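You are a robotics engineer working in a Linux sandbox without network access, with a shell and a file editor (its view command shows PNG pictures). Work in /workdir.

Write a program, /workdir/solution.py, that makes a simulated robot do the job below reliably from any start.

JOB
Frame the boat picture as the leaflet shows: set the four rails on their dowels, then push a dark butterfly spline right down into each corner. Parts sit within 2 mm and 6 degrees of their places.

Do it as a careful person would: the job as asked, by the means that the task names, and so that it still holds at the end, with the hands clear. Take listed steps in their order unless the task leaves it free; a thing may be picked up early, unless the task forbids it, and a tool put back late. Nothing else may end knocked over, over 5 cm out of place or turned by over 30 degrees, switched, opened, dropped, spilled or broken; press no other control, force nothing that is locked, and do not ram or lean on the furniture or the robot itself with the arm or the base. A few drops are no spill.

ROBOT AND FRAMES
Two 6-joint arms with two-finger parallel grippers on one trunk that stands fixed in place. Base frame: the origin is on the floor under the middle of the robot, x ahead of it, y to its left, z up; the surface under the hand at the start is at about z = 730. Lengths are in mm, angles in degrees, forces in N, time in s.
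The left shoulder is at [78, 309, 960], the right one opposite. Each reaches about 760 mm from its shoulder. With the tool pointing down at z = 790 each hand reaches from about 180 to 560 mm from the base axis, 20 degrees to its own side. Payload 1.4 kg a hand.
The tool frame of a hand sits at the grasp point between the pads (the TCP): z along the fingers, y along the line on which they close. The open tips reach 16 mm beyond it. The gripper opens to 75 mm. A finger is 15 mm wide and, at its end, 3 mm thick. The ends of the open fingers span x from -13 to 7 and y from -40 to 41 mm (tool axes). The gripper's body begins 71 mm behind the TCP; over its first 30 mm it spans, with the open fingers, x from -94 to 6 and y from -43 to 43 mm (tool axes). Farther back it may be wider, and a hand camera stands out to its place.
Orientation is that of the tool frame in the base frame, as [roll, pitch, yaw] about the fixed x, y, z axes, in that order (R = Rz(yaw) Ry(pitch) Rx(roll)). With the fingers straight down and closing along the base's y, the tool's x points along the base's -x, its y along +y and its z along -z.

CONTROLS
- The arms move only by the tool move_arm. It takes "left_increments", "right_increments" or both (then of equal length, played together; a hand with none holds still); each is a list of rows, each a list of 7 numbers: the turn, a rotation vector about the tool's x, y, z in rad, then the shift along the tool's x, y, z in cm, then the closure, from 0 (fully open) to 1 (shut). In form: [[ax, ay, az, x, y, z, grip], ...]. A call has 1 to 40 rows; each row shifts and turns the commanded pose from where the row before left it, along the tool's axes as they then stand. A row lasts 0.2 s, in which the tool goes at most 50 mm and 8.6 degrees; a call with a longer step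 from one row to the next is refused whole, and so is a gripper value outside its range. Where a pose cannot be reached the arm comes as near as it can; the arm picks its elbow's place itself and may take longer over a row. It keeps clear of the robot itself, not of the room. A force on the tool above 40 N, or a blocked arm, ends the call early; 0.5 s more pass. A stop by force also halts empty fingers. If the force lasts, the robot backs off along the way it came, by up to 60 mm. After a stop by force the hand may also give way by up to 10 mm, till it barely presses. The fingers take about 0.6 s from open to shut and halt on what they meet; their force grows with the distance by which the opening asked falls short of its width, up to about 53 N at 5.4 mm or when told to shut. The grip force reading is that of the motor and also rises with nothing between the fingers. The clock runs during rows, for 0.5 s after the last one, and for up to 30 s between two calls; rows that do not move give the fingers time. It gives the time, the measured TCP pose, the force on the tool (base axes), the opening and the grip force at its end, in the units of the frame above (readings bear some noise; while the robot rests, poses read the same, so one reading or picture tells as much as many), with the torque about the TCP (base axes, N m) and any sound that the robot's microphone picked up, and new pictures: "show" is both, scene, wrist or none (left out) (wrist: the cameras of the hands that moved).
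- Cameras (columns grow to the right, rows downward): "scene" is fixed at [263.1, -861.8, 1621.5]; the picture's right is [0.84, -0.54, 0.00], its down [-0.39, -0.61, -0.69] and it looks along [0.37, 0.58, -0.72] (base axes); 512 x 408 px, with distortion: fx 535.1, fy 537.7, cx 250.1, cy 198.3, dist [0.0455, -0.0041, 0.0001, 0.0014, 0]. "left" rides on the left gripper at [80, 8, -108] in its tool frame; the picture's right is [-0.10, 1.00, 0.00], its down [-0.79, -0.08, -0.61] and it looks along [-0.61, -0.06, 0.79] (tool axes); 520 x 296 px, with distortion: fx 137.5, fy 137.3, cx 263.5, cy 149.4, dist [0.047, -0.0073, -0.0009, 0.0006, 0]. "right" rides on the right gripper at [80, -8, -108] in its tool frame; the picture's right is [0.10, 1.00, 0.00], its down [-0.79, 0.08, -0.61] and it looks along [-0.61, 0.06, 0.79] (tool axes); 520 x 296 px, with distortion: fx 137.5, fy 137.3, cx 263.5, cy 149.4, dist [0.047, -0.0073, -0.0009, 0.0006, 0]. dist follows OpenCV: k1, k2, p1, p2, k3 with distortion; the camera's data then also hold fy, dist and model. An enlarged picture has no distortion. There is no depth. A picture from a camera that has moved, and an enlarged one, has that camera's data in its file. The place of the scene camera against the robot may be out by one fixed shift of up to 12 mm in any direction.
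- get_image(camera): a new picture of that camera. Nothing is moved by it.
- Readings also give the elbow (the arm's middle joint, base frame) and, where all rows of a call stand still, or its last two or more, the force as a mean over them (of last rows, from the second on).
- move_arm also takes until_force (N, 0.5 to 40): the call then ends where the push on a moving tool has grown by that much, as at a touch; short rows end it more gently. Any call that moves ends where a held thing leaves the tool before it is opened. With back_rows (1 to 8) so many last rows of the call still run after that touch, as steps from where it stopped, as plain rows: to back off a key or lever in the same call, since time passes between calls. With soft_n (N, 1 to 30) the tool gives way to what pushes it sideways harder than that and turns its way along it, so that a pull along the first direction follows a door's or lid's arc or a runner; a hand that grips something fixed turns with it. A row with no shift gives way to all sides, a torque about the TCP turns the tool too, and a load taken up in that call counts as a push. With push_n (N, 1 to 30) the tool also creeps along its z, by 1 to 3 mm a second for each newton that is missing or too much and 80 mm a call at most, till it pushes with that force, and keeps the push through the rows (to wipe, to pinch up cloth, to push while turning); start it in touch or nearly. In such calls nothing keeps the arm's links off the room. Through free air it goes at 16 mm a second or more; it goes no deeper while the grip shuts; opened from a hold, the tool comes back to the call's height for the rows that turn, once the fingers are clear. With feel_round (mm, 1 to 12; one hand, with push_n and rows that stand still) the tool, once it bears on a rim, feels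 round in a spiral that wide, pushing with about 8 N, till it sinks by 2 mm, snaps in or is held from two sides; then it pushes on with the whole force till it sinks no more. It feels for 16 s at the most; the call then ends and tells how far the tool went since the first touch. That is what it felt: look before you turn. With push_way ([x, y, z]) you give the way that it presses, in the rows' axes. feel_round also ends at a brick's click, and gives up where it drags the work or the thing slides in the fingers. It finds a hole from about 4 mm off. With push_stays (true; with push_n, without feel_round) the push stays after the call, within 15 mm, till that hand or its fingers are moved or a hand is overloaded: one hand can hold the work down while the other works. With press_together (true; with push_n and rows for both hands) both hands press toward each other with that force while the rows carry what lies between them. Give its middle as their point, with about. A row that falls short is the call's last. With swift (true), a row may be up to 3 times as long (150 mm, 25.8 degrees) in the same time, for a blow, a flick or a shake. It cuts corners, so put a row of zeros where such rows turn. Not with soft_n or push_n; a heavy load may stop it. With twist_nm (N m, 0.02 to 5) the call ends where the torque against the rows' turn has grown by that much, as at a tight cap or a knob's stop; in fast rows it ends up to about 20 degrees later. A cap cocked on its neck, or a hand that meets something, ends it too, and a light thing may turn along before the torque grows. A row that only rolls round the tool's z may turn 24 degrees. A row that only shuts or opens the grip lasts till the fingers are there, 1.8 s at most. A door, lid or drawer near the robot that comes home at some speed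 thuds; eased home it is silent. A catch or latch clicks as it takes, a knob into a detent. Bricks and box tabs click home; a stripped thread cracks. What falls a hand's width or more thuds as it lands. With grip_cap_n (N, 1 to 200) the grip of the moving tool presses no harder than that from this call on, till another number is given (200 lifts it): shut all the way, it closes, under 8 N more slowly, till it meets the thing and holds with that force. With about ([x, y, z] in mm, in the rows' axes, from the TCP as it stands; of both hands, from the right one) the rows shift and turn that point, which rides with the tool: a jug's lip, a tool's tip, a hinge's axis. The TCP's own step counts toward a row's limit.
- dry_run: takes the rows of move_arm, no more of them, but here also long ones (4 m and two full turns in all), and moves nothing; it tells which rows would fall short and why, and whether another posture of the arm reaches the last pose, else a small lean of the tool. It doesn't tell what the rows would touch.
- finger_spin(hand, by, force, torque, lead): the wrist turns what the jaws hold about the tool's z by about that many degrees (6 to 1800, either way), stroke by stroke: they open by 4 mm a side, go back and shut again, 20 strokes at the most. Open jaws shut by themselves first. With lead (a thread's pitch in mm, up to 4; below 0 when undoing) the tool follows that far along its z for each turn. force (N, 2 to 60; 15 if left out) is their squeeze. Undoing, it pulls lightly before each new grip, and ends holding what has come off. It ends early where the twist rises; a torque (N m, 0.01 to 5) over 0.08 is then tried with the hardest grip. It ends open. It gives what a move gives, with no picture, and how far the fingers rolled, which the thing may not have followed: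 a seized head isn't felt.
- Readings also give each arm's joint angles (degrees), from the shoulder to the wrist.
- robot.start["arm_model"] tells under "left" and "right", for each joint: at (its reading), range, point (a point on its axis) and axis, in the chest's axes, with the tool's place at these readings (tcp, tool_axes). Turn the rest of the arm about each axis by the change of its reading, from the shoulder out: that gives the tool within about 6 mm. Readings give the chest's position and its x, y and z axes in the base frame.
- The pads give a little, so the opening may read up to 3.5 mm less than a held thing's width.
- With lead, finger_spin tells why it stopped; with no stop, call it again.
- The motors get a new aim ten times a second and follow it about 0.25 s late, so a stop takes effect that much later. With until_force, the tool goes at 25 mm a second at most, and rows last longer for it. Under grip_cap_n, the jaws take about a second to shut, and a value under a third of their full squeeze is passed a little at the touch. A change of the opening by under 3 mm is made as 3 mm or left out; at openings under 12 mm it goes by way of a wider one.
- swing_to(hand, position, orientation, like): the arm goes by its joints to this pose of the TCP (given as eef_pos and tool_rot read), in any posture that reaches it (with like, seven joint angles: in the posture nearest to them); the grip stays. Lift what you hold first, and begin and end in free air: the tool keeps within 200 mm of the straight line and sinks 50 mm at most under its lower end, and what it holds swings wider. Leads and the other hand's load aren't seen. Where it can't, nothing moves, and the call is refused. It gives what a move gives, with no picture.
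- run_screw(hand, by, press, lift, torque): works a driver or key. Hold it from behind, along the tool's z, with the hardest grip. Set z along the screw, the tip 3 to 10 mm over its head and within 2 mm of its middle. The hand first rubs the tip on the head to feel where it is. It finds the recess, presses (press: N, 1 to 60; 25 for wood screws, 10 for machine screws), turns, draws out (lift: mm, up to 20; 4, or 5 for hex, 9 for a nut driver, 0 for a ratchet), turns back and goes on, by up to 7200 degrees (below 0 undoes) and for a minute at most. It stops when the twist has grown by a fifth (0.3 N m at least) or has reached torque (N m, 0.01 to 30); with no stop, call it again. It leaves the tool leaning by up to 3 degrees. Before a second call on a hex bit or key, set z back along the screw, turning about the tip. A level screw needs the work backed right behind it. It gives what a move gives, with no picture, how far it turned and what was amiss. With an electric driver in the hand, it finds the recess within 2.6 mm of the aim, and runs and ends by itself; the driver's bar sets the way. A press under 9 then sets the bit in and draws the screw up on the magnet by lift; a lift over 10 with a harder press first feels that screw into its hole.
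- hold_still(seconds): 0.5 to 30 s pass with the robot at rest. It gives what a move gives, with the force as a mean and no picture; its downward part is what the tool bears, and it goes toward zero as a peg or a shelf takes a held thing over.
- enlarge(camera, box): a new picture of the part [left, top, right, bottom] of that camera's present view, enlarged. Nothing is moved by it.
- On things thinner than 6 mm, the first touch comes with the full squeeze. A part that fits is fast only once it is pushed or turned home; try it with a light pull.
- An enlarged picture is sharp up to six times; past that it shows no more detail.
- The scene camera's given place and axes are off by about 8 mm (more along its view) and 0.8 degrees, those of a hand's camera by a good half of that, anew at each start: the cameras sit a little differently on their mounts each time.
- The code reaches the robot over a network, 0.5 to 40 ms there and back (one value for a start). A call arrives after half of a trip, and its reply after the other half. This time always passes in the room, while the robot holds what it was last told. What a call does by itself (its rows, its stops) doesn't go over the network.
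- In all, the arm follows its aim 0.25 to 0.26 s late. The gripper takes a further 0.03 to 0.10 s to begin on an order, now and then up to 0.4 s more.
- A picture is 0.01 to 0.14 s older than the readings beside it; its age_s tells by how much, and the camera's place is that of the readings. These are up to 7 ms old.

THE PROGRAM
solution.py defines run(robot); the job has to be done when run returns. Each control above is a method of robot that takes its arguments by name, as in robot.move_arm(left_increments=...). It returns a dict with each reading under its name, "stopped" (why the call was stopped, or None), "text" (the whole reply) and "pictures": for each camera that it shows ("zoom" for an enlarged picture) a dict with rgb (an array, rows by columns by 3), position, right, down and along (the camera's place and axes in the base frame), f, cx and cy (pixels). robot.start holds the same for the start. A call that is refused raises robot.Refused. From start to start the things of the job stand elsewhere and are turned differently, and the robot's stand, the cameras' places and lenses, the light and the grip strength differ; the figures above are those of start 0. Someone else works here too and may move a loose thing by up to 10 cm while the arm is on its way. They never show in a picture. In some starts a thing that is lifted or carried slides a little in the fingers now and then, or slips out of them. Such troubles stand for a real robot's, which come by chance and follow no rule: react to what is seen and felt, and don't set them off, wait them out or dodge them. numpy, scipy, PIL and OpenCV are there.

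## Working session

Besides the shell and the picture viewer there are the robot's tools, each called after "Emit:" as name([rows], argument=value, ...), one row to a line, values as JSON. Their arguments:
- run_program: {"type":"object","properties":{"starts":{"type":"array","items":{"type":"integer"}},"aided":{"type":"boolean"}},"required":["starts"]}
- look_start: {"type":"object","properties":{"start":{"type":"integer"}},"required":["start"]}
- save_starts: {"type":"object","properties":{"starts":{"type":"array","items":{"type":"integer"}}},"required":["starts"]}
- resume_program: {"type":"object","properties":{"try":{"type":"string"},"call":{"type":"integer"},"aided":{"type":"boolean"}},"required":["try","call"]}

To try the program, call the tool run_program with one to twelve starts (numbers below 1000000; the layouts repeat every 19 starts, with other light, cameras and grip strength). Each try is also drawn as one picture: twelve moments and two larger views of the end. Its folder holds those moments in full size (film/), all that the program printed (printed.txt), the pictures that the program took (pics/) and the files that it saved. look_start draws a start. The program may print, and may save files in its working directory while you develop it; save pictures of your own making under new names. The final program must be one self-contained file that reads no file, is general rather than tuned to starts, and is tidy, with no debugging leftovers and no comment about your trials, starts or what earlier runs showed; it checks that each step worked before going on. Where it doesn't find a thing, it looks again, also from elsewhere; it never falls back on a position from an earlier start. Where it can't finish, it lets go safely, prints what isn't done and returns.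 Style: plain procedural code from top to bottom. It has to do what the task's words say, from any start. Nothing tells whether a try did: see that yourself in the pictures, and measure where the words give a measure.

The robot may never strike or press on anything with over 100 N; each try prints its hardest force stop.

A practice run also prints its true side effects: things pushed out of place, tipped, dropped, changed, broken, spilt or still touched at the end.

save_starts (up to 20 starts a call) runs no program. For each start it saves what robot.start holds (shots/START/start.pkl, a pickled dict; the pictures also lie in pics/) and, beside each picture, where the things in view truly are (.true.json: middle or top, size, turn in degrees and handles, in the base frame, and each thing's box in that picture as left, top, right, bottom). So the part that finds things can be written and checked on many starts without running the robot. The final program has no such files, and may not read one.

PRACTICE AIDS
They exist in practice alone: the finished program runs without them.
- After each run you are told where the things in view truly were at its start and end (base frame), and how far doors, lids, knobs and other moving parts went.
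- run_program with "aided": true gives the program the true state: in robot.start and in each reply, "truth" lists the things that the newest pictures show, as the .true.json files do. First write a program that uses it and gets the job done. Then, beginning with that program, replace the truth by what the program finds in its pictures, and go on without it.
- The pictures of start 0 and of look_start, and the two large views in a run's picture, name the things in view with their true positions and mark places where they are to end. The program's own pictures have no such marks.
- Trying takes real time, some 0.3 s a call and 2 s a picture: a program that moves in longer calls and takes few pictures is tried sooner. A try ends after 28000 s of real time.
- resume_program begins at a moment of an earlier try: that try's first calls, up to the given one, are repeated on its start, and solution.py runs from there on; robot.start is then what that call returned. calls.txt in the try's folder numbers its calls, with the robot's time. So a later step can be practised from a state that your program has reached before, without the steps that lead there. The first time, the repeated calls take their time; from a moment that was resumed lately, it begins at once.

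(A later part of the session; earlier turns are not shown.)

View /workdir/runs/041_start365/film.png

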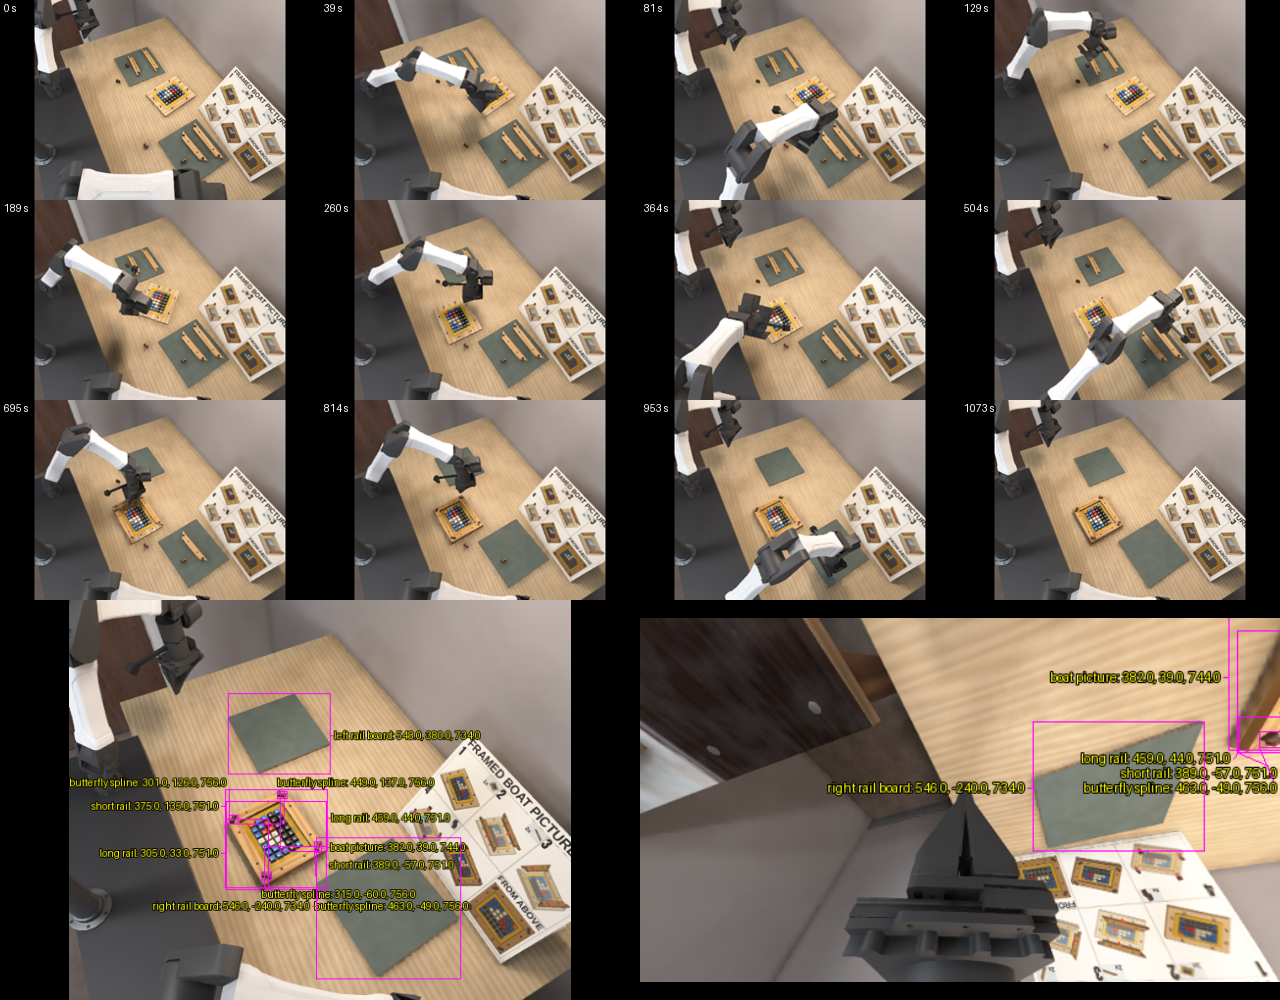

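```bash
cd /workdir && sed -n 1,520p solution.py
```

```text
"""Frame the boat picture: four rails onto their dowels, then a spline into each corner.

Lengths are in mm and angles in degrees. Poses are 4 x 4 matrices in the base frame.
Everything is found with the hand cameras, by fitting the edges of the parts' shapes.
"""
import functools
import itertools
import math
from types import SimpleNamespace

import cv2
import numpy as np
from scipy.ndimage import gaussian_filter1d

HANDS = ("left", "right")
SIDE = {"left": 1, "right": -1}

# The robot and all that is learnt about the scene during one run.
W = SimpleNamespace()


# ---------------------------------------------------------------- poses

def rx(deg):
    c, s = math.cos(math.radians(deg)), math.sin(math.radians(deg))
    return np.array([[1, 0, 0], [0, c, -s], [0, s, c]])


def ry(deg):
    c, s = math.cos(math.radians(deg)), math.sin(math.radians(deg))
    return np.array([[c, 0, s], [0, 1, 0], [-s, 0, c]])


def rz(deg):
    c, s = math.cos(math.radians(deg)), math.sin(math.radians(deg))
    return np.array([[c, -s, 0], [s, c, 0], [0, 0, 1]])


def pose(R=None, p=(0, 0, 0)):
    T = np.eye(4)
    if R is not None:
        T[:3, :3] = R
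    T[:3, 3] = p
    return T


def inv(T):
    return pose(T[:3, :3].T, -T[:3, :3].T @ T[:3, 3])


def apply(T, points):
    return np.asarray(points, float) @ T[:3, :3].T + T[:3, 3]


def shifted(T, by):
    return pose(T[:3, :3], T[:3, 3] + by)


def raised(T, by):
    return shifted(T, (0, 0, by))


def from_vector(v):
    """Pose from a shift and a rotation vector (rad)."""
    return pose(cv2.Rodrigues(np.array(v[3:], float))[0], v[:3])


def to_vector(T):
    R = T[:3, :3]
    axis = np.array([R[2, 1] - R[1, 2], R[0, 2] - R[2, 0], R[1, 0] - R[0, 1]]) / 2
    sine = np.linalg.norm(axis)
    return np.r_[T[:3, 3], axis * math.atan2(sine, (np.trace(R) - 1) / 2) / max(sine, 1e-12)]


def apart(A, B):
    """Distance and angle between two poses."""
    cosine = (np.trace(A[:3, :3].T @ B[:3, :3]) - 1) / 2
    return np.linalg.norm(A[:3, 3] - B[:3, 3]), math.degrees(math.acos(np.clip(cosine, -1, 1)))


def bearing(v):
    return math.degrees(math.atan2(v[1], v[0]))


def tilt(v):
    """Angle between a line and the vertical."""
    return math.degrees(math.atan2(math.hypot(v[0], v[1]), abs(v[2])))


def flat(v):
    return np.array([v[0], v[1], 0.0])


def unit(v):
    return np.asarray(v, float) / max(np.linalg.norm(v), 1e-9)


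def lined_up(R, axis, way):
    """Axes turned a little, so that one of them lies along a way."""
    return cv2.Rodrigues(np.cross(R[:, axis], way) * np.sign(R[:, axis] @ way))[0] @ R


def pointing_down(yaw, pitch=0, roll=0):
    """Tool axes with x along yaw; a positive pitch brings the camera's side down."""
    return rz(yaw) @ rx(180 + roll) @ ry(-pitch)


# ---------------------------------------------------------------- arms

UPPER_ARM, FOREARM, WRIST = 264.0, np.array([-60.0, 0, 245]), 74.0
FLANGE_TO_TCP = np.array([44, 0, 166.3])
STRAIGHTEST = 36.0       # the least angle that the elbow is given, so that the arm is never stretched out
FULL_OPENING = 75.0


def arm_base(hand):
    return W.chest + (60, 300 * SIDE[hand], 0)


def forward(hand, q):
    """Tool pose for the six joint angles."""
    R = rz(q[0])
    p = arm_base(hand) + R[:, 0] * 20
    R = R @ ry(q[1])
    p = p + R[:, 2] * UPPER_ARM
    R = R @ ry(q[2])
    p = p + R @ FOREARM
    R = R @ ry(q[3])
    p = p + R[:, 2] * WRIST
    R = R @ rx(q[4]) @ rz(q[5])
    return pose(R, p + R @ FLANGE_TO_TCP)


def joints_for(hand, T):
    """Joint angles for a tool pose; beyond the arm's length the elbow's angle goes on falling."""
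    w = T[:3, 3] - T[:3, :3] @ FLANGE_TO_TCP - arm_base(hand)
    swing = bearing(w)
    M = rz(-swing) @ T[:3, :3]
    dip = math.atan2(M[0, 2], M[2, 2]) % (2 * math.pi)
    u = math.hypot(w[0], w[1]) - 20 - WRIST * math.sin(dip)
    v = w[2] - WRIST * math.cos(dip)
    fore = math.hypot(FOREARM[0], FOREARM[2])
    cosine = (u * u + v * v - UPPER_ARM ** 2 - fore ** 2) / (2 * UPPER_ARM * fore)
    bend = math.acos(max(cosine, -1)) if cosine < 1 else 1 - cosine
    shoulder = math.atan2(u, v) - math.atan2(fore * math.sin(bend), UPPER_ARM + fore * math.cos(bend))
    elbow = bend + math.atan2(-FOREARM[0], FOREARM[2])
    side = math.asin(max(-1, min(1, -M[1, 2])))
    return np.r_[swing, np.degrees([shoulder, elbow, dip - shoulder - elbow, side, math.atan2(M[1, 0], M[1, 1])])]


def seat_error(hand, errors):
    """How the arm's base is shifted and tilted. Its errors are six joint offsets, a shift and a tilt."""
    base = pose(None, arm_base(hand))
    return base @ pose(rx(errors[9]) @ ry(errors[10]), errors[6:9]) @ inv(base)


def set_errors(hand, errors):
    W.errors[hand], W.unseat[hand] = errors, inv(seat_error(hand, errors))


def corrected(hand, read, q, errors):
    """The true pose of a tool that is read, or commanded, at a pose with the joint angles q."""
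    return seat_error(hand, errors) @ forward(hand, q + errors[:6]) @ inv(forward(hand, q)) @ read


def motor_angles(hand, T):
    return joints_for(hand, W.unseat[hand] @ T) - W.errors[hand][:6]


def slack(hand, T):
    """How many degrees the joints have to spare at a pose; below zero it is out of reach."""
    q = motor_angles(hand, T)
    return min(q[2] - W.straightest[hand] - 1, 150 - q[2], 85 - abs(q[3]), 70 - abs(q[4]), 115 - abs(q[5]))


def call(name, **arguments):
    """Use one of the robot's controls. Gives its reply, or None if it is refused."""
    try:
        reply = getattr(W.robot, name)(**arguments)
    except W.robot.Refused as refusal:
        print(f"The robot refused {name}: {refusal}")
        return None
    if "t" in reply:
        W.now = reply
    return reply


def read_pose(hand):
    roll, pitch, yaw = W.now[hand + "_tool_rot"]
    return pose(rz(yaw) @ ry(pitch) @ rx(roll), W.now[hand + "_eef_pos"])


def read_joints(hand):
    a, s = W.now[hand + "_joint angles"], -SIDE[hand]
    return np.array([s * a[0], a[1], a[3], a[4], s * (a[5] - 90), s * a[6]])


def tool_pose(hand):
    return corrected(hand, read_pose(hand), read_joints(hand), W.errors[hand])


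def aimed_pose(hand):
    return corrected(hand, W.aim[hand], joints_for(hand, W.aim[hand]), W.errors[hand])


def opening(hand):
    return W.now[hand + "_gripper_width"]


def play(hand, aims, rest=1):
    """Command the aims row by row. False if the robot stopped early or fell short."""
    rows, at = [], W.aim[hand]
    for aim in aims:
        v = to_vector(inv(at) @ aim)
        rows.append([*map(float, v[3:]), *map(float, v[:3] / 10), W.closure[hand]])
        at = aim
    rows += [[0.0] * 6 + [W.closure[hand]]] * rest
    for first in range(0, len(rows), 40):
        reply = call("move_arm", **{hand + "_increments": rows[first:first + 40]})
        if reply is None or reply["stopped"] or "out of reach" in reply["text"]:
            take_bearings(hand)
            return False
    W.aim[hand] = at
    return True


def take_bearings(hand):
    """After a halt the commanded pose isn't known, so command a pose outright, with the elbow well bent."""
    elbow = read_joints(hand)[2]
    if W.now.get("stopped") and elbow < W.straightest[hand] + 1:
        W.straightest[hand] = float(np.clip(elbow + 4, W.straightest[hand], STRAIGHTEST + 8))
    call("hold_still", seconds=0.5)
    W.aim[hand] = attainable(hand, read_pose(hand))
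    reply = call("swing_to", hand=hand, position=W.aim[hand][:3, 3].tolist(), orientation=W.now[hand + "_tool_rot"],
                 like=W.now[hand + "_joint angles"])
    if reply is None or reply["stopped"]:
        W.aim[hand] = read_pose(hand)


def attainable(hand, aim):
    """An aim, drawn in toward the arm and turned back from the wrist's stop as far as the joints need."""
    inward = -rz(joints_for(hand, aim)[0])[:, 0]
    for shift in np.arange(0, 220, 0.5):
        q = joints_for(hand, shifted(aim, shift * inward))
        if q[2] > W.straightest[hand] - 0.01 and q[3] < 87:
            return forward(hand, np.r_[q[:5], np.clip(q[5], -116.5, 116.5)])
    return aim


def path_to(hand, start, goal, speed):
    """Aims from start to goal: the wrist swings round the arm's base and the tool's height changes evenly."""
    goal = attainable(hand, goal)
    q0, q1 = joints_for(hand, start), joints_for(hand, goal)
    base = arm_base(hand)
    r0, r1 = (np.linalg.norm((apply(T, -FLANGE_TO_TCP) - base)[:2]) for T in (start, goal))
    count = max(1, math.ceil(apart(start, goal)[0] / speed))
    while True:
        aims = []
        for s in np.arange(1, count) / count:
            q = q0 + s * (q1 - q0)
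            R = forward(hand, q)[:3, :3]
            p = base + rz(q[0])[:, 0] * (r0 + s * (r1 - r0)) + R @ FLANGE_TO_TCP
            aims.append(attainable(hand, pose(R, (p[0], p[1], start[2, 3] + s * (goal[2, 3] - start[2, 3])))))
        aims.append(goal)
        steps = [apart(a, b) for a, b in zip([start] + aims, aims)]
        excess = max(max(d / 45, angle / min(8, speed / 4 + 1)) for d, angle in steps)
        if excess <= 1 or count > 150:
            return aims
        count = math.ceil(count * excess)


def aim_for(hand, goal):
    """What to command for a true pose. One beyond the arm's length is drawn in, at the same height and lean."""
    inward = -rz(motor_angles(hand, goal)[0])[:, 0]
    for shift in range(0, 300, 2):
        q = motor_angles(hand, shifted(goal, shift * inward))
        if q[2] > 20:
            break
    return forward(hand, q)


def move(hand, *goals, speed=30, rest=1):
    """Take the tool through the goals, at so many mm a row."""
    aims = [W.aim[hand]]
    for goal in goals:
        aims += path_to(hand, aims[-1], aim_for(hand, goal), speed)
    return play(hand, aims[1:], rest)


def nudge(hand, goal):
    """Shift the aim toward what the tool still lacks to a goal nearby. The last few mm count
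    half, because the joints make up part of them by themselves."""
    lack = to_vector(inv(tool_pose(hand)) @ goal)
    lack[:3] -= 0.45 * np.clip(lack[:3], -4, 4)
    lack[3:] *= 0.7
    return play(hand, path_to(hand, W.aim[hand], W.aim[hand] @ from_vector(lack), 6))


def settle(hand, goal, within=1.0):
    """Make up for friction and sag until the tool is at a goal. False if something is in its way."""
    for step in range(6):
        distance, angle = apart(tool_pose(hand), goal)
        if max(distance, angle) < within + 0.3 * max(step - 1, 0):
            return True
        if not nudge(hand, goal) or apart(tool_pose(hand), aimed_pose(hand))[0] > 11:
            return False
    return apart(tool_pose(hand), goal)[0] < 5


def push(hand, shift, speed=8, rest=1):
    """Shift the aim, whatever the tool meets."""
    return play(hand, path_to(hand, W.aim[hand], shifted(W.aim[hand], shift), speed), rest)


def lift(hand, by, speed=8):
    return push(hand, (0, 0, by), speed)


def slide(hand, shift):
    """Drag what the fingers have along the table, then ease off the pull."""
    start, aim = tool_pose(hand)[:3, 3], W.aim[hand]
    for _ in range(int(np.linalg.norm(shift) / 22) + 3):
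        lack = start + shift - tool_pose(hand)[:3, 3]
        step = flat(lack) * min(1, 22 / max(np.linalg.norm(lack), 1)) + (0, 0, 0.6 * lack[2])
        if np.linalg.norm(lack) < 4:
            break
        if not push(hand, step, rest=0):
            return
    eased = shifted(aim, flat(tool_pose(hand)[:3, 3] - start) + (0, 0, (W.aim[hand] - aim)[2, 3]))
    play(hand, path_to(hand, W.aim[hand], eased, 8))


def set_opening(hand, width):
    W.closure[hand] = float(np.clip(1 - width / FULL_OPENING, 0, 1))
    play(hand, [], rest=3)


# ---------------------------------------------------------------- pictures and edge fitting

ANY, DARK, YELLOW = 0, 1, 2      # kinds of edge: any contrast, dark inside, yellow inside

# Corners of a finger in the tool frame, with y counted outward from its pad.
FINGER_OUTLINE = np.array([(-49.1, 1.8, -35), (-10.4, -0.3, 11.8), (3.6, 0.1, 16), (4.5, 2.9, 16),
                           (5.1, 7.6, -12.6), (5.5, 23.9, -52)])
FINGER_HULL = np.vstack([FINGER_OUTLINE, [(5.5, 0, -64), (5.5, 27, -64), (-70, 0, -64), (-10.4, 3, 11.8)]])
PALM_HULL = np.array([(x, y, z) for x in (7, -94) for y in (-52, 52) for z in (-57, -75)], float)


def camera_pose(picture):
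    return pose(np.array([picture["right"], picture["down"], picture["along"]]).T, picture["position"])


def finger(points, sign, width):
    return (points + (0, width / 2, 0)) * (1, sign, 1)


def pixels(view, points):
    """Pixels of points that are given in the camera's frame."""
    return points[:, :2] / np.maximum(points[:, 2:], 1) * view.f + view.centre


def project(view, points):
    return pixels(view, apply(inv(view.T), points))


def cast(view, pixel, z):
    """Where the ray through a pixel meets the level z."""
    ray = view.T[:3, :3] @ np.r_[(pixel - view.centre) / view.f, 1]
    return view.T[:3, 3] + ray * (z - view.T[2, 3]) / min(ray[2], -1e-3)


def fill_hull(mask, points, value=1):
    corners = cv2.convexHull(np.round(np.clip(points, -5000, 5000) * 8).astype(np.int32))
    cv2.fillConvexPoly(mask, corners, value, shift=3)


def snap(hand, points):
    """An enlarged picture from a hand's camera that holds the given points."""
    raw = W.robot.start["pictures"][hand]
    height, width = raw["rgb"].shape[:2]
    seen = apply(inv(tool_pose(hand) @ W.mount[hand]), points)
    slant = seen[:, :2] / np.maximum(seen[:, 2:], 10)
    slant *= 1 + 0.04 * np.minimum((slant ** 2).sum(1, keepdims=True), 2)
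    spots = np.clip(slant * raw["f"] + (raw["cx"], raw["cy"]), 0, (width, height))
    size = np.array([width, height]) * np.clip((np.ptp(spots, axis=0) / (width, height)).max(), 1 / 6, 0.8)
    corner = np.clip((spots.min(0) + spots.max(0) - size) / 2, 0, (width, height) - size)
    box = [int(round(v)) for v in (*corner, *(corner + size))]
    picture = call("enlarge", camera=hand, box=box)["pictures"]["zoom"]
    view = SimpleNamespace(hand=hand, rgb=picture["rgb"], f=picture["f"], width=opening(hand),
                           centre=np.array([picture["cx"], picture["cy"]]) - 0.5,
                           light=(picture["rgb"].astype(np.float32) / 255) ** 2.2,
                           read=read_pose(hand), joints=read_joints(hand), tool=tool_pose(hand))
    view.T = view.tool @ W.mount[hand]
    view.covered = np.zeros(view.rgb.shape[:2], np.uint8)
    for hull in (finger(FINGER_HULL, 1, view.width), finger(FINGER_HULL, -1, view.width), PALM_HULL):
        fill_hull(view.covered, pixels(view, apply(inv(W.mount[hand]), hull)))
    view.covered = cv2.dilate(view.covered, np.ones((7, 7), np.uint8))
    return view


def line(a, b, spacing, kind=ANY, trim=1.0):
    """Edge samples from a to b: rows of point, direction and kind."""
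    a, b = np.array(a, float), np.array(b, float)
    length = np.linalg.norm(b - a)
    count = max(1, round((length - 2 * trim) / spacing))
    along = trim + (np.arange(count) + 0.5) / count * (length - 2 * trim)
    way = (b - a) / length
    return np.c_[a + along[:, None] * way, np.tile(way, (count, 1)), np.full(count, kind)]


def ring(polygon, z, spacing, kind=ANY, trim=1.0):
    return np.vstack([line((*a, z), (*b, z), spacing, kind, trim)
                      for a, b in zip(polygon, np.roll(polygon, -1, 0))])


def arc(centre, radius, z, angles, kind):
    c, s, zero = np.cos(angles), np.sin(angles), 0 * angles
    return np.c_[centre[0] + radius * c, centre[1] + radius * s, zero + z, -s, c, zero, zero + kind]


def rectangle(a, b, centre=(0, 0)):
    return np.array([(-a, -b), (a, -b), (a, b), (-a, b)], float) + centre


def prism_corners(polygon, low, high):
    return np.array([(*corner, z) for z in (low, high) for corner in polygon])


def hidden(points, eye, polygon, low, high):
    """Which points an upright prism hides from the eye."""
    def cross(a, b):
        return a[..., 0] * b[..., 1] - a[..., 1] * b[..., 0]

    ray = eye - points
    rise = np.where(abs(ray[:, 2]) < 1e-6, 1e-6, ray[:, 2])
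    ta, tb = (low + 0.05 - points[:, 2]) / rise, (high - 0.05 - points[:, 2]) / rise
    t0 = np.maximum(np.minimum(ta, tb), 0.6 / np.linalg.norm(ray, axis=1))
    t1 = np.minimum(np.maximum(ta, tb), 1)
    u = polygon[None] - (points[:, :2] + t0[:, None] * ray[:, :2])[:, None]
    v = np.roll(u, -1, 1)
    e = ((t1 - t0)[:, None] * ray[:, :2])[:, None]
    crosses = (cross(e, u) * cross(e, v) < 0) & (cross(u, v) * cross(u - e, v - e) < 0)
    spans = ((u[..., 1] > 0) != (v[..., 1] > 0)) & (cross(u, v) * (v[..., 1] - u[..., 1]) > 0)
    return (t1 > t0) & (crosses.any(1) | (spans.sum(1) % 2 == 1))


def in_sight(samples, eye, blockers):
    """The samples that none of the blockers, each a pose and a prism, hides from the eye."""
    for place, prism in blockers:
        samples = samples[~hidden(apply(inv(place), samples[:, :3]), apply(inv(place), eye), *prism)]
    return samples


def find_edges(view, in_camera, samples, reach):
    """Search across each sample for its edge. Gives the samples in sight and, for each,
    the edge's pixel, the edge's normal and a weight that is zero where none was found."""
    height, width = view.covered.shape
    seen = apply(in_camera, samples[:, :3])
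    at = pixels(view, seen)
    whole = np.clip(at, 0, (width - 1, height - 1)).astype(int)
    keep = (seen[:, 2] > 20) & (at > 3).all(1) & (at < (width - 4, height - 4)).all(1)
    keep &= view.covered[whole[:, 1], whole[:, 0]] == 0
    samples, at = samples[keep], at[keep]
    if not len(samples):
        return samples, at, at, np.zeros(0)
    way = pixels(view, apply(in_camera, samples[:, :3] + 0.1 * samples[:, 3:6])) - at
    way /= np.linalg.norm(way, axis=1, keepdims=True) + 1e-9
    normal = np.c_[-way[:, 1], way[:, 0]]
    across = np.arange(-int(reach) - 3, int(reach) + 3.1, 0.5)
    profile = 0
    for k in (-1, 0, 1):
        grid = ((at + k * way)[:, None] + across[None, :, None] * normal[:, None]).astype(np.float32)
        profile += cv2.remap(view.light, grid, None, cv2.INTER_LINEAR, borderMode=cv2.BORDER_REPLICATE) / 3

    def slope(values):
        d = 2 * gaussian_filter1d(values, 1.4, axis=1, order=1, mode="nearest")
        kind = samples[:, 6:7]
        return np.where(kind == DARK, d.mean(2),
                        np.where(kind == YELLOW, d[..., 2], np.sqrt((d * d).mean(2))))

    sharp, strength = slope(profile), slope(np.sqrt(profile ** (1 / 2.2) * 255 + 4))
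    peak = np.zeros(sharp.shape, bool)
    peak[:, 1:-1] = (sharp[:, 1:-1] >= sharp[:, :-2]) & (sharp[:, 1:-1] > sharp[:, 2:])
    merit = np.sqrt(np.maximum(strength, 0)) * np.exp(-(across / reach) ** 2)
    merit *= peak & (abs(across) <= reach) & (strength > 0.08)
    i, j = np.arange(len(samples)), np.clip(merit.argmax(1), 1, len(across) - 2)
    a, b, c = sharp[i, j - 1], sharp[i, j], sharp[i, j + 1]
    shift = across[j] + 0.25 * (a - c) / np.minimum(a - 2 * b + c, -1e-6)
    weight = np.where(merit.max(1) > 0, np.minimum(strength[i, j] / 0.5, 1), 0)
    return samples, at + normal * shift[:, None], normal, weight


def fit(views, edges, T, reach, spread=(20, 20, 20, 10, 10, 10), blockers=()):
    """Move the pose T until a shape's edges lie on those in the views.

    edges(view, eye, coarse) gives the shape's edges that show from an eye in its own frame;
    reach is how far off T may be, in mm; spread says how far the pose may stray from T
    along and about its own axes; blockers are prisms in front, with their poses.
    """
    expected = T
    prior = np.diag(1 / np.r_[spread[:3], np.radians(spread[3:])] ** 2)
    scales = [view.f / np.linalg.norm(view.T[:3, 3] - T[:3, 3]) for view in views]
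    reaches = [reach]
    while reaches[-1] * max(scales) > 2:
        reaches.append(reaches[-1] * 0.7)
    for reach in [reach] + reaches + [0]:
        matches = []
        for view, scale in zip(views, scales):
            eye = apply(inv(T), view.T[:3, 3])
            samples = in_sight(edges(view, eye, reach > 2.5), eye,
                               [(inv(T) @ place, prism) for place, prism in blockers])
            search = max(2.0, reach * scale)
            matches.append((view, search, *find_edges(view, inv(view.T) @ T, samples, search)))
        for step in range(4):
            normal_matrix, pull = prior.copy(), -prior @ to_vector(inv(expected) @ T)
            hits = total = 0
            for view, search, samples, found, normal, weight in matches:
                in_camera = inv(view.T) @ T
                seen = apply(in_camera, samples[:, :3])
                miss = ((found - pixels(view, seen)) * normal).sum(1)
```

Emit:
run_program(starts=[369,370,371,372,373,374,375,376,514,377])

```text
start 369: the program ran to its end; ended at 826 s after 810 calls; force stops 0; side effects: none; picture: runs/042_start369/film.png
truly, at the start (base frame, mm): boat picture middle [622.0, 4.0, 744.0], turned -38.0 degrees; long rail middle [615.0, 299.0, 746.0], turned -103.0 degrees; short rail middle [532.0, 329.0, 746.0], turned 89.0 degrees; butterfly spline middle [473.0, 353.0, 751.0], turned -93.0 degrees; butterfly spline middle [423.0, 255.0, 751.0], turned 4.0 degrees; long rail middle [602.0, -362.0, 746.0], turned 60.0 degrees; short rail middle [512.0, -288.0, 746.0], turned 90.0 degrees; butterfly spline middle [425.0, -251.0, 751.0], turned -146.0 degrees; butterfly spline middle [431.0, -351.0, 751.0], turned -111.0 degrees; right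 rail board middle [507.0, -298.0, 734.0], turned -93.0 degrees; left rail board middle [537.0, 317.0, 734.0], turned -103.0 degrees
truly, at the end (base frame, mm): boat picture middle [402.0, -21.0, 744.0], turned -98.0 degrees; long rail middle [325.0, -11.0, 751.0], turned -98.0 degrees; short rail middle [414.0, 74.0, 751.0], turned 172.0 degrees; butterfly spline middle [340.0, 81.0, 756.0], turned -143.0 degrees; butterfly spline middle [487.0, 61.0, 756.0], turned 127.0 degrees; long rail middle [478.0, -31.0, 751.0], turned 83.0 degrees; short rail middle [389.0, -116.0, 751.0], turned -8.0 degrees; butterfly spline middle [316.0, -104.0, 756.0], turned -52.0 degrees; butterfly spline middle [463.0, -122.0, 756.0], turned -142.0 degrees; left rail board middle [537.0, 317.0, 734.0], turned -103.0 degrees; right rail board middle [507.0, -298.0, 734.0], turned -93.0 degrees
The picture is framed.

start 370: the program ran to its end; ended at 856 s after 679 calls; force stops 0; side effects: none; picture: runs/042_start370/film.png
truly, at the start (base frame, mm): boat picture middle [610.0, 62.0, 744.0], turned -5.0 degrees; long rail middle [620.0, 342.0, 746.0], turned -84.0 degrees; short rail middle [547.0, 325.0, 746.0], turned -81.0 degrees; butterfly spline middle [473.0, 328.0, 751.0], turned -26.0 degrees; butterfly spline middle [412.0, 205.0, 736.0], turned -92.0 degrees; long rail middle [611.0, -311.0, 746.0], turned -79.0 degrees; short rail middle [506.0, -314.0, 746.0], turned 98.0 degrees; butterfly spline middle [429.0, -147.0, 751.0], turned -142.0 degrees; butterfly spline middle [445.0, -300.0, 751.0], turned -21.0 degrees; left rail board middle [541.0, 334.0, 734.0], turned -84.0 degrees; right rail board middle [521.0, -263.0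, 734.0], turned -92.0 degrees
truly, at the end (base frame, mm): boat picture middle [384.0, -4.0, 744.0], turned 15.0 degrees; long rail middle [364.0, 71.0, 751.0], turned -165.0 degrees; short rail middle [476.0, 21.0, 751.0], turned 105.0 degrees; butterfly spline middle [455.0, 92.0, 756.0], turned 151.0 degrees; butterfly spline middle [274.0, 43.0, 756.0], turned 60.0 degrees; long rail middle [403.0, -78.0, 751.0], turned 15.0 degrees; short rail middle [291.0, -28.0, 751.0], turned -75.0 degrees; butterfly spline middle [312.0, -99.0, 756.0], turned -30.0 degrees; butterfly spline middle [492.0, -51.0, 756.0], turned -120.0 degrees; left rail board middle [541.0, 334.0, 734.0], turned -84.0 degrees; right rail board middle [521.0, -263.0, 734.0], turned -92.0 degrees
The picture is framed.

start 371: the program ran to its end; ended at 873 s after 696 calls; force stops 0; side effects: none; picture: runs/042_start371/film.png
truly, at the start (base frame, mm): boat picture middle [533.0, 29.0, 744.0], turned 154.0 degrees; long rail middle [669.0, 407.0, 746.0], turned 51.0 degrees; short rail middle [554.0, 322.0, 746.0], turned -86.0 degrees; butterfly spline middle [460.0, 413.0, 751.0], turned 161.0 degrees; butterfly spline middle [472.0, 286.0, 751.0], turned -36.0 degrees; long rail middle [655.0, -287.0, 746.0], turned -70.0 degrees; short rail middle [547.0, -247.0, 746.0], turned 93.0 degrees; butterfly spline middle [412.0, -140.0, 741.0], turned 84.0 degrees; butterfly spline middle [472.0, -277.0, 751.0], turned -5.0 degrees; left rail board middle [548.0, 332.0, 734.0], turned -89.0 degrees; right rail board middle [542.0, -257.0, 734.0], turned -90.0 degrees
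truly, at the end (base frame, mm): boat picture middle [382.0, 26.0, 744.0], turned -172.0 degrees; long rail middle [371.0, 103.0, 751.0], turned -172.0 degrees; short rail middle [477.0, 40.0, 751.0], turned 99.0 degrees; butterfly spline middle [280.0, 86.0, 756.0], turned 53.0 degrees; butterfly spline middle [463.0, 113.0, 756.0], turned -37.0 degrees; long rail middle [393.0, -50.0, 751.0], turned 8.0 degrees; short rail middle [287.0, 13.0, 751.0], turned -82.0 degrees; butterfly spline middle [486.0, -33.0, 756.0], turned -127.0 degrees; butterfly spline middle [300.0, -60.0, 756.0], turned -36.0 degrees; left rail board middle [548.0, 332.0, 734.0], turned -89.0 degrees; right rail board middle [542.0, -257.0, 734.0], turned -90.0 degrees
The picture is framed.

start 372: the program ran to its end; ended at 881 s after 709 calls; force stops 0; side effects: none; picture: runs/042_start372/film.png
truly, at the start (base frame, mm): boat picture middle [630.0, 65.0, 744.0], turned 17.0 degrees; long rail middle [668.0, 417.0, 745.0], turned -64.0 degrees; short rail middle [535.0, 384.0, 746.0], turned -96.0 degrees; butterfly spline middle [464.0, 464.0, 751.0], turned 63.0 degrees; butterfly spline middle [445.0, 296.0, 751.0], turned 15.0 degrees; long rail middle [615.0, -239.0, 746.0], turned 77.0 degrees; short rail middle [531.0, -260.0, 746.0], turned 71.0 degrees; butterfly spline middle [416.0, -68.0, 741.0], turned -111.0 degrees; butterfly spline middle [464.0, -226.0, 751.0], turned -18.0 degrees; left rail board middle [531.0, 394.0, 734.0], turned -99.0 degrees; right rail board middle [537.0, -222.0, 734.0], turned -103.0 degrees
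truly, at the end (base frame, mm): boat picture middle [375.0, 22.0, 744.0], turned 10.0 degrees; long rail middle [363.0, 98.0, 751.0], turned -171.0 degrees; short rail middle [470.0, 38.0, 751.0], turned 99.0 degrees; butterfly spline middle [272.0, 79.0, 756.0], turned 55.0 degrees; butterfly spline middle [455.0, 110.0, 756.0], turned 144.0 degrees; long rail middle [388.0, -54.0, 751.0], turned 10.0 degrees; short rail middle [280.0, 6.0, 751.0], turned -81.0 degrees; butterfly spline middle [479.0, -36.0, 756.0], turned -126.0 degrees; butterfly spline middle [295.0, -66.0, 756.0], turned -35.0 degrees; left rail board middle [531.0, 394.0, 734.0], turned -99.0 degrees; right rail board middle [537.0, -222.0, 734.0], turned -103.0 degrees
The picture is framed.

start 373: the program ran to its end; ended at 1075 s after 900 calls; force stops 0; side effects: none; picture: runs/042_start373/film.png
truly, at the start (base frame, mm): boat picture middle [612.0, -2.0, 744.0], turned -161.0 degrees; long rail middle [656.0, 335.0, 746.0], turned -90.0 degrees; short rail middle [581.0, 325.0, 746.0], turned -87.0 degrees; butterfly spline middle [511.0, 411.0, 751.0], turned -176.0 degrees; butterfly spline middle [467.0, 297.0, 751.0], turned 81.0 degrees; long rail middle [656.0, -278.0, 746.0], turned 89.0 degrees; short rail middle [575.0, -237.0, 746.0], turned 101.0 degrees; butterfly spline middle [382.0, -104.0, 742.0], turned 34.0 degrees; butterfly spline middle [410.0, -297.0, 742.0], turned -13.0 degrees
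truly, at the end (base frame, mm): boat picture middle [376.0, -3.0, 744.0], turned 172.0 degrees; long rail middle [387.0, 73.0, 751.0], turned 172.0 degrees; short rail middle [281.0, 10.0, 751.0], turned -99.0 degrees; butterfly spline middle [294.0, 83.0, 756.0], turned -143.0 degrees; butterfly spline middle [479.0, 56.0, 756.0], turned 126.0 degrees; long rail middle [364.0, -80.0, 751.0], turned -8.0 degrees; short rail middle [471.0, -17.0, 751.0], turned 82.0 degrees; butterfly spline middle [457.0, -89.0, 756.0], turned 36.0 degrees; butterfly spline middle [272.0, -63.0, 756.0], turned -53.0 degrees; left rail board middle [575.0, 335.0, 734.0], turned -90.0 degrees; right rail board middle [575.0, -277.0, 734.0], turned -90.0 degrees
The picture is framed.

start 374: the program ran to its end; ended at 832 s after 717 calls; force stops 0; side effects: none; picture: runs/042_start374/film.png
truly, at the start (base frame, mm): boat picture middle [563.0, 27.0, 744.0], turned 10.0 degrees; long rail middle [663.0, 367.0, 745.0], turned -23.0 degrees; short rail middle [538.0, 322.0, 746.0], turned -76.0 degrees; butterfly spline middle [428.0, 327.0, 751.0], turned -164.0 degrees; butterfly spline middle [455.0, 194.0, 751.0], turned -49.0 degrees; long rail middle [617.0, -268.0, 746.0], turned 77.0 degrees; short rail middle [546.0, -241.0, 746.0], turned 80.0 degrees; butterfly spline middle [460.0, -133.0, 751.0], turned 9.0 degrees; butterfly spline middle [466.0, -254.0, 751.0], turned -18.0 degrees; left rail board middle [532.0, 331.0, 734.0], turned -79.0 degrees; right rail board middle [539.0, -250.0, 734.0], turned -103.0 degrees
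truly, at the end (base frame, mm): boat picture middle [383.0, 29.0, 744.0], turned 9.0 degrees; long rail middle [371.0, 105.0, 751.0], turned -172.0 degrees; short rail middle [478.0, 43.0, 751.0], turned 99.0 degrees; butterfly spline middle [280.0, 88.0, 756.0], turned -126.0 degrees; butterfly spline middle [464.0, 115.0, 756.0], turned -36.0 degrees; long rail middle [395.0, -48.0, 751.0], turned 8.0 degrees; short rail middle [288.0, 14.0, 751.0], turned -81.0 degrees; butterfly spline middle [302.0, -58.0, 756.0], turned 144.0 degrees; butterfly spline middle [487.0, -31.0, 756.0], turned 53.0 degrees; left rail board middle [532.0, 331.0, 734.0], turned -79.0 degrees; right rail board middle [539.0, -250.0, 734.0], turned -103.0 degrees
The picture is framed.

start 375: the program ran to its end; ended at 883 s after 725 calls; force stops 0; side effects: none; picture: runs/042_start375/film.png
truly, at the start (base frame, mm): boat picture middle [623.0, 67.0, 744.0], turned -163.0 degrees; long rail middle [659.0, 377.0, 746.0], turned -82.0 degrees; short rail middle [549.0, 347.0, 746.0], turned -93.0 degrees; butterfly spline middle [477.0, 337.0, 751.0], turned 140.0 degrees; butterfly spline middle [446.0, 250.0, 751.0], turned -98.0 degrees; long rail middle [625.0, -296.0, 746.0], turned 119.0 degrees; short rail middle [525.0, -248.0, 746.0], turned 93.0 degrees; butterfly spline middle [427.0, -180.0, 751.0], turned 97.0 degrees; butterfly spline middle [450.0, -278.0, 751.0], turned -5.0 degrees; right rail board middle [520.0, -258.0, 734.0], turned -90.0 degrees; left rail board middle [545.0, 358.0, 734.0], turned -96.0 degrees
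truly, at the end (base frame, mm): boat picture middle [382.0, 35.0, 744.0], turned -87.0 degrees; long rail middle [459.0, 40.0, 751.0], turned 93.0 degrees; short rail middle [376.0, 131.0, 751.0], turned -177.0 degrees; butterfly spline middle [451.0, 132.0, 756.0], turned 139.0 degrees; butterfly spline middle [303.0, 124.0, 756.0], turned -131.0 degrees; long rail middle [305.0, 31.0, 751.0], turned -87.0 degrees; short rail middle [388.0, -61.0, 751.0], turned 4.0 degrees; butterfly spline middle [313.0, -62.0, 756.0], turned 138.0 degrees; butterfly spline middle [461.0, -53.0, 756.0], turned -132.0 degrees; left rail board middle [545.0, 358.0, 734.0], turned -96.0 degrees; right rail board middle [520.0, -258.0, 734.0], turned -90.0 degrees
The picture is framed.

start 376: the program ran to its end; ended at 831 s after 684 calls; force stops 0; side effects: none; picture: runs/042_start376/film.png
truly, at the start (base frame, mm): boat picture middle [634.0, -48.0, 744.0], turned 35.0 degrees; long rail middle [641.0, 323.0, 746.0], turned -69.0 degrees; short rail middle [575.0, 287.0, 746.0], turned -66.0 degrees; butterfly spline middle [467.0, 367.0, 751.0], turned -121.0 degrees; butterfly spline middle [477.0, 227.0, 751.0], turned 51.0 degrees; long rail middle [642.0, -378.0, 746.0], turned 81.0 degrees; short rail middle [570.0, -356.0, 746.0], turned 84.0 degrees; butterfly spline middle [417.0, -200.0, 742.0], turned 175.0 degrees; butterfly spline middle [345.0, -322.0, 742.0], turned -104.0 degrees; left rail board middle [566.0, 294.0, 734.0], turned -69.0 degrees; right rail board middle [563.0, -365.0, 734.0], turned -99.0 degrees
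truly, at the end (base frame, mm): boat picture middle [387.0, 32.0, 744.0], turned 100.0 degrees; long rail middle [463.0, 45.0, 751.0], turned 100.0 degrees; short rail middle [371.0, 127.0, 751.0], turned -170.0 degrees; butterfly spline middle [445.0, 136.0, 756.0], turned -35.0 degrees; butterfly spline middle [298.0, 111.0, 756.0], turned 55.0 degrees; long rail middle [311.0, 19.0, 751.0], turned -80.0 degrees; short rail middle [403.0, -63.0, 751.0], turned 10.0 degrees; butterfly spline middle [329.0, -73.0, 756.0], turned 145.0 degrees; butterfly spline middle [475.0, -47.0, 756.0], turned -126.0 degrees; right rail board middle [563.0, -365.0, 734.0], turned -99.0 degrees; left rail board middle [565.0, 296.0, 734.0], turned -70.0 degrees
The picture is framed.

start 514: the program ran to its end; ended at 1021 s after 838 calls; force stops 0; side effects: none; picture: runs/042_start514/film.png
truly, at the start (base frame, mm): boat picture middle [552.0, 42.0, 744.0], turned 86.0 degrees; long rail middle [665.0, 442.0, 744.0], turned -59.0 degrees; short rail middle [538.0, 368.0, 746.0], turned -86.0 degrees; butterfly spline middle [463.0, 397.0, 751.0], turned -79.0 degrees; butterfly spline middle [415.0, 333.0, 751.0], turned 113.0 degrees; long rail middle [661.0, -296.0, 744.0], turned 103.0 degrees; short rail middle [518.0, -257.0, 746.0], turned -92.0 degrees; butterfly spline middle [440.0, -154.0, 751.0], turned 65.0 degrees; butterfly spline middle [447.0, -318.0, 751.0], turned -171.0 degrees; right rail board middle [530.0, -264.0, 734.0], turned -89.0 degrees; left rail board middle [533.0, 378.0, 734.0], turned -89.0 degrees
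truly, at the end (base frame, mm): boat picture middle [393.0, 29.0, 744.0], turned 96.0 degrees; long rail middle [470.0, 37.0, 751.0], turned 96.0 degrees; short rail middle [384.0, 125.0, 751.0], turned -174.0 degrees; butterfly spline middle [458.0, 129.0, 756.0], turned -39.0 degrees; butterfly spline middle [311.0, 114.0, 756.0], turned 51.0 degrees; long rail middle [317.0, 21.0, 751.0], turned -84.0 degrees; short rail middle [404.0, -67.0, 751.0], turned 6.0 degrees; butterfly spline middle [477.0, -56.0, 756.0], turned -128.0 degrees; butterfly spline middle [330.0, -72.0, 756.0], turned -39.0 degrees; left rail board middle [533.0, 378.0, 734.0], turned -89.0 degrees; right rail board middle [530.0, -264.0, 734.0], turned -89.0 degrees
The picture is framed.

start 377: the program ran to its end; ended at 2996 s after 2547 calls; force stops 0; side effects: none; picture: runs/042_start377/film.png
truly, at the start (base frame, mm): boat picture middle [625.0, 35.0, 744.0], turned -16.0 degrees; long rail middle [648.0, 341.0, 746.0], turned 76.0 degrees; short rail middle [587.0, 305.0, 746.0], turned -96.0 degrees; butterfly spline middle [451.0, 399.0, 741.0], turned -88.0 degrees; butterfly spline middle [483.0, 241.0, 751.0], turned 77.0 degrees; long rail middle [678.0, -290.0, 746.0], turned 90.0 degrees; short rail middle [554.0, -227.0, 746.0], turned -19.0 degrees; butterfly spline middle [372.0, -156.0, 742.0], turned 86.0 degrees; butterfly spline middle [528.0, -310.0, 751.0], turned -5.0 degrees; left rail board middle [583.0, 315.0, 734.0], turned -99.0 degrees; right rail board middle [598.0, -290.0, 734.0], turned -90.0 degrees
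truly, at the end (base frame, mm): boat picture middle [382.0, 25.0, 744.0], turned 8.0 degrees; long rail middle [372.0, 102.0, 751.0], turned -172.0 degrees; short rail middle [477.0, 38.0, 751.0], turned 98.0 degrees; butterfly spline middle [280.0, 86.0, 756.0], turned -127.0 degrees; butterfly spline middle [464.0, 111.0, 756.0], turned 143.0 degrees; long rail middle [393.0, -51.0, 751.0], turned 8.0 degrees; short rail middle [287.0, 13.0, 751.0], turned -82.0 degrees; butterfly spline middle [301.0, -60.0, 756.0], turned 142.0 degrees; butterfly spline middle [528.0, -310.0, 751.0], turned -5.0 degrees; right rail board middle [598.0, -290.0, 734.0], turned -90.0 degrees; left rail board middle [583.0, 315.0, 734.0], turned -99.0 degrees
A short rail slipped out of the left hand.
A short rail slipped out of the left hand.
A short rail slipped out of the left hand.
Not in place: 2 spline(s).
```

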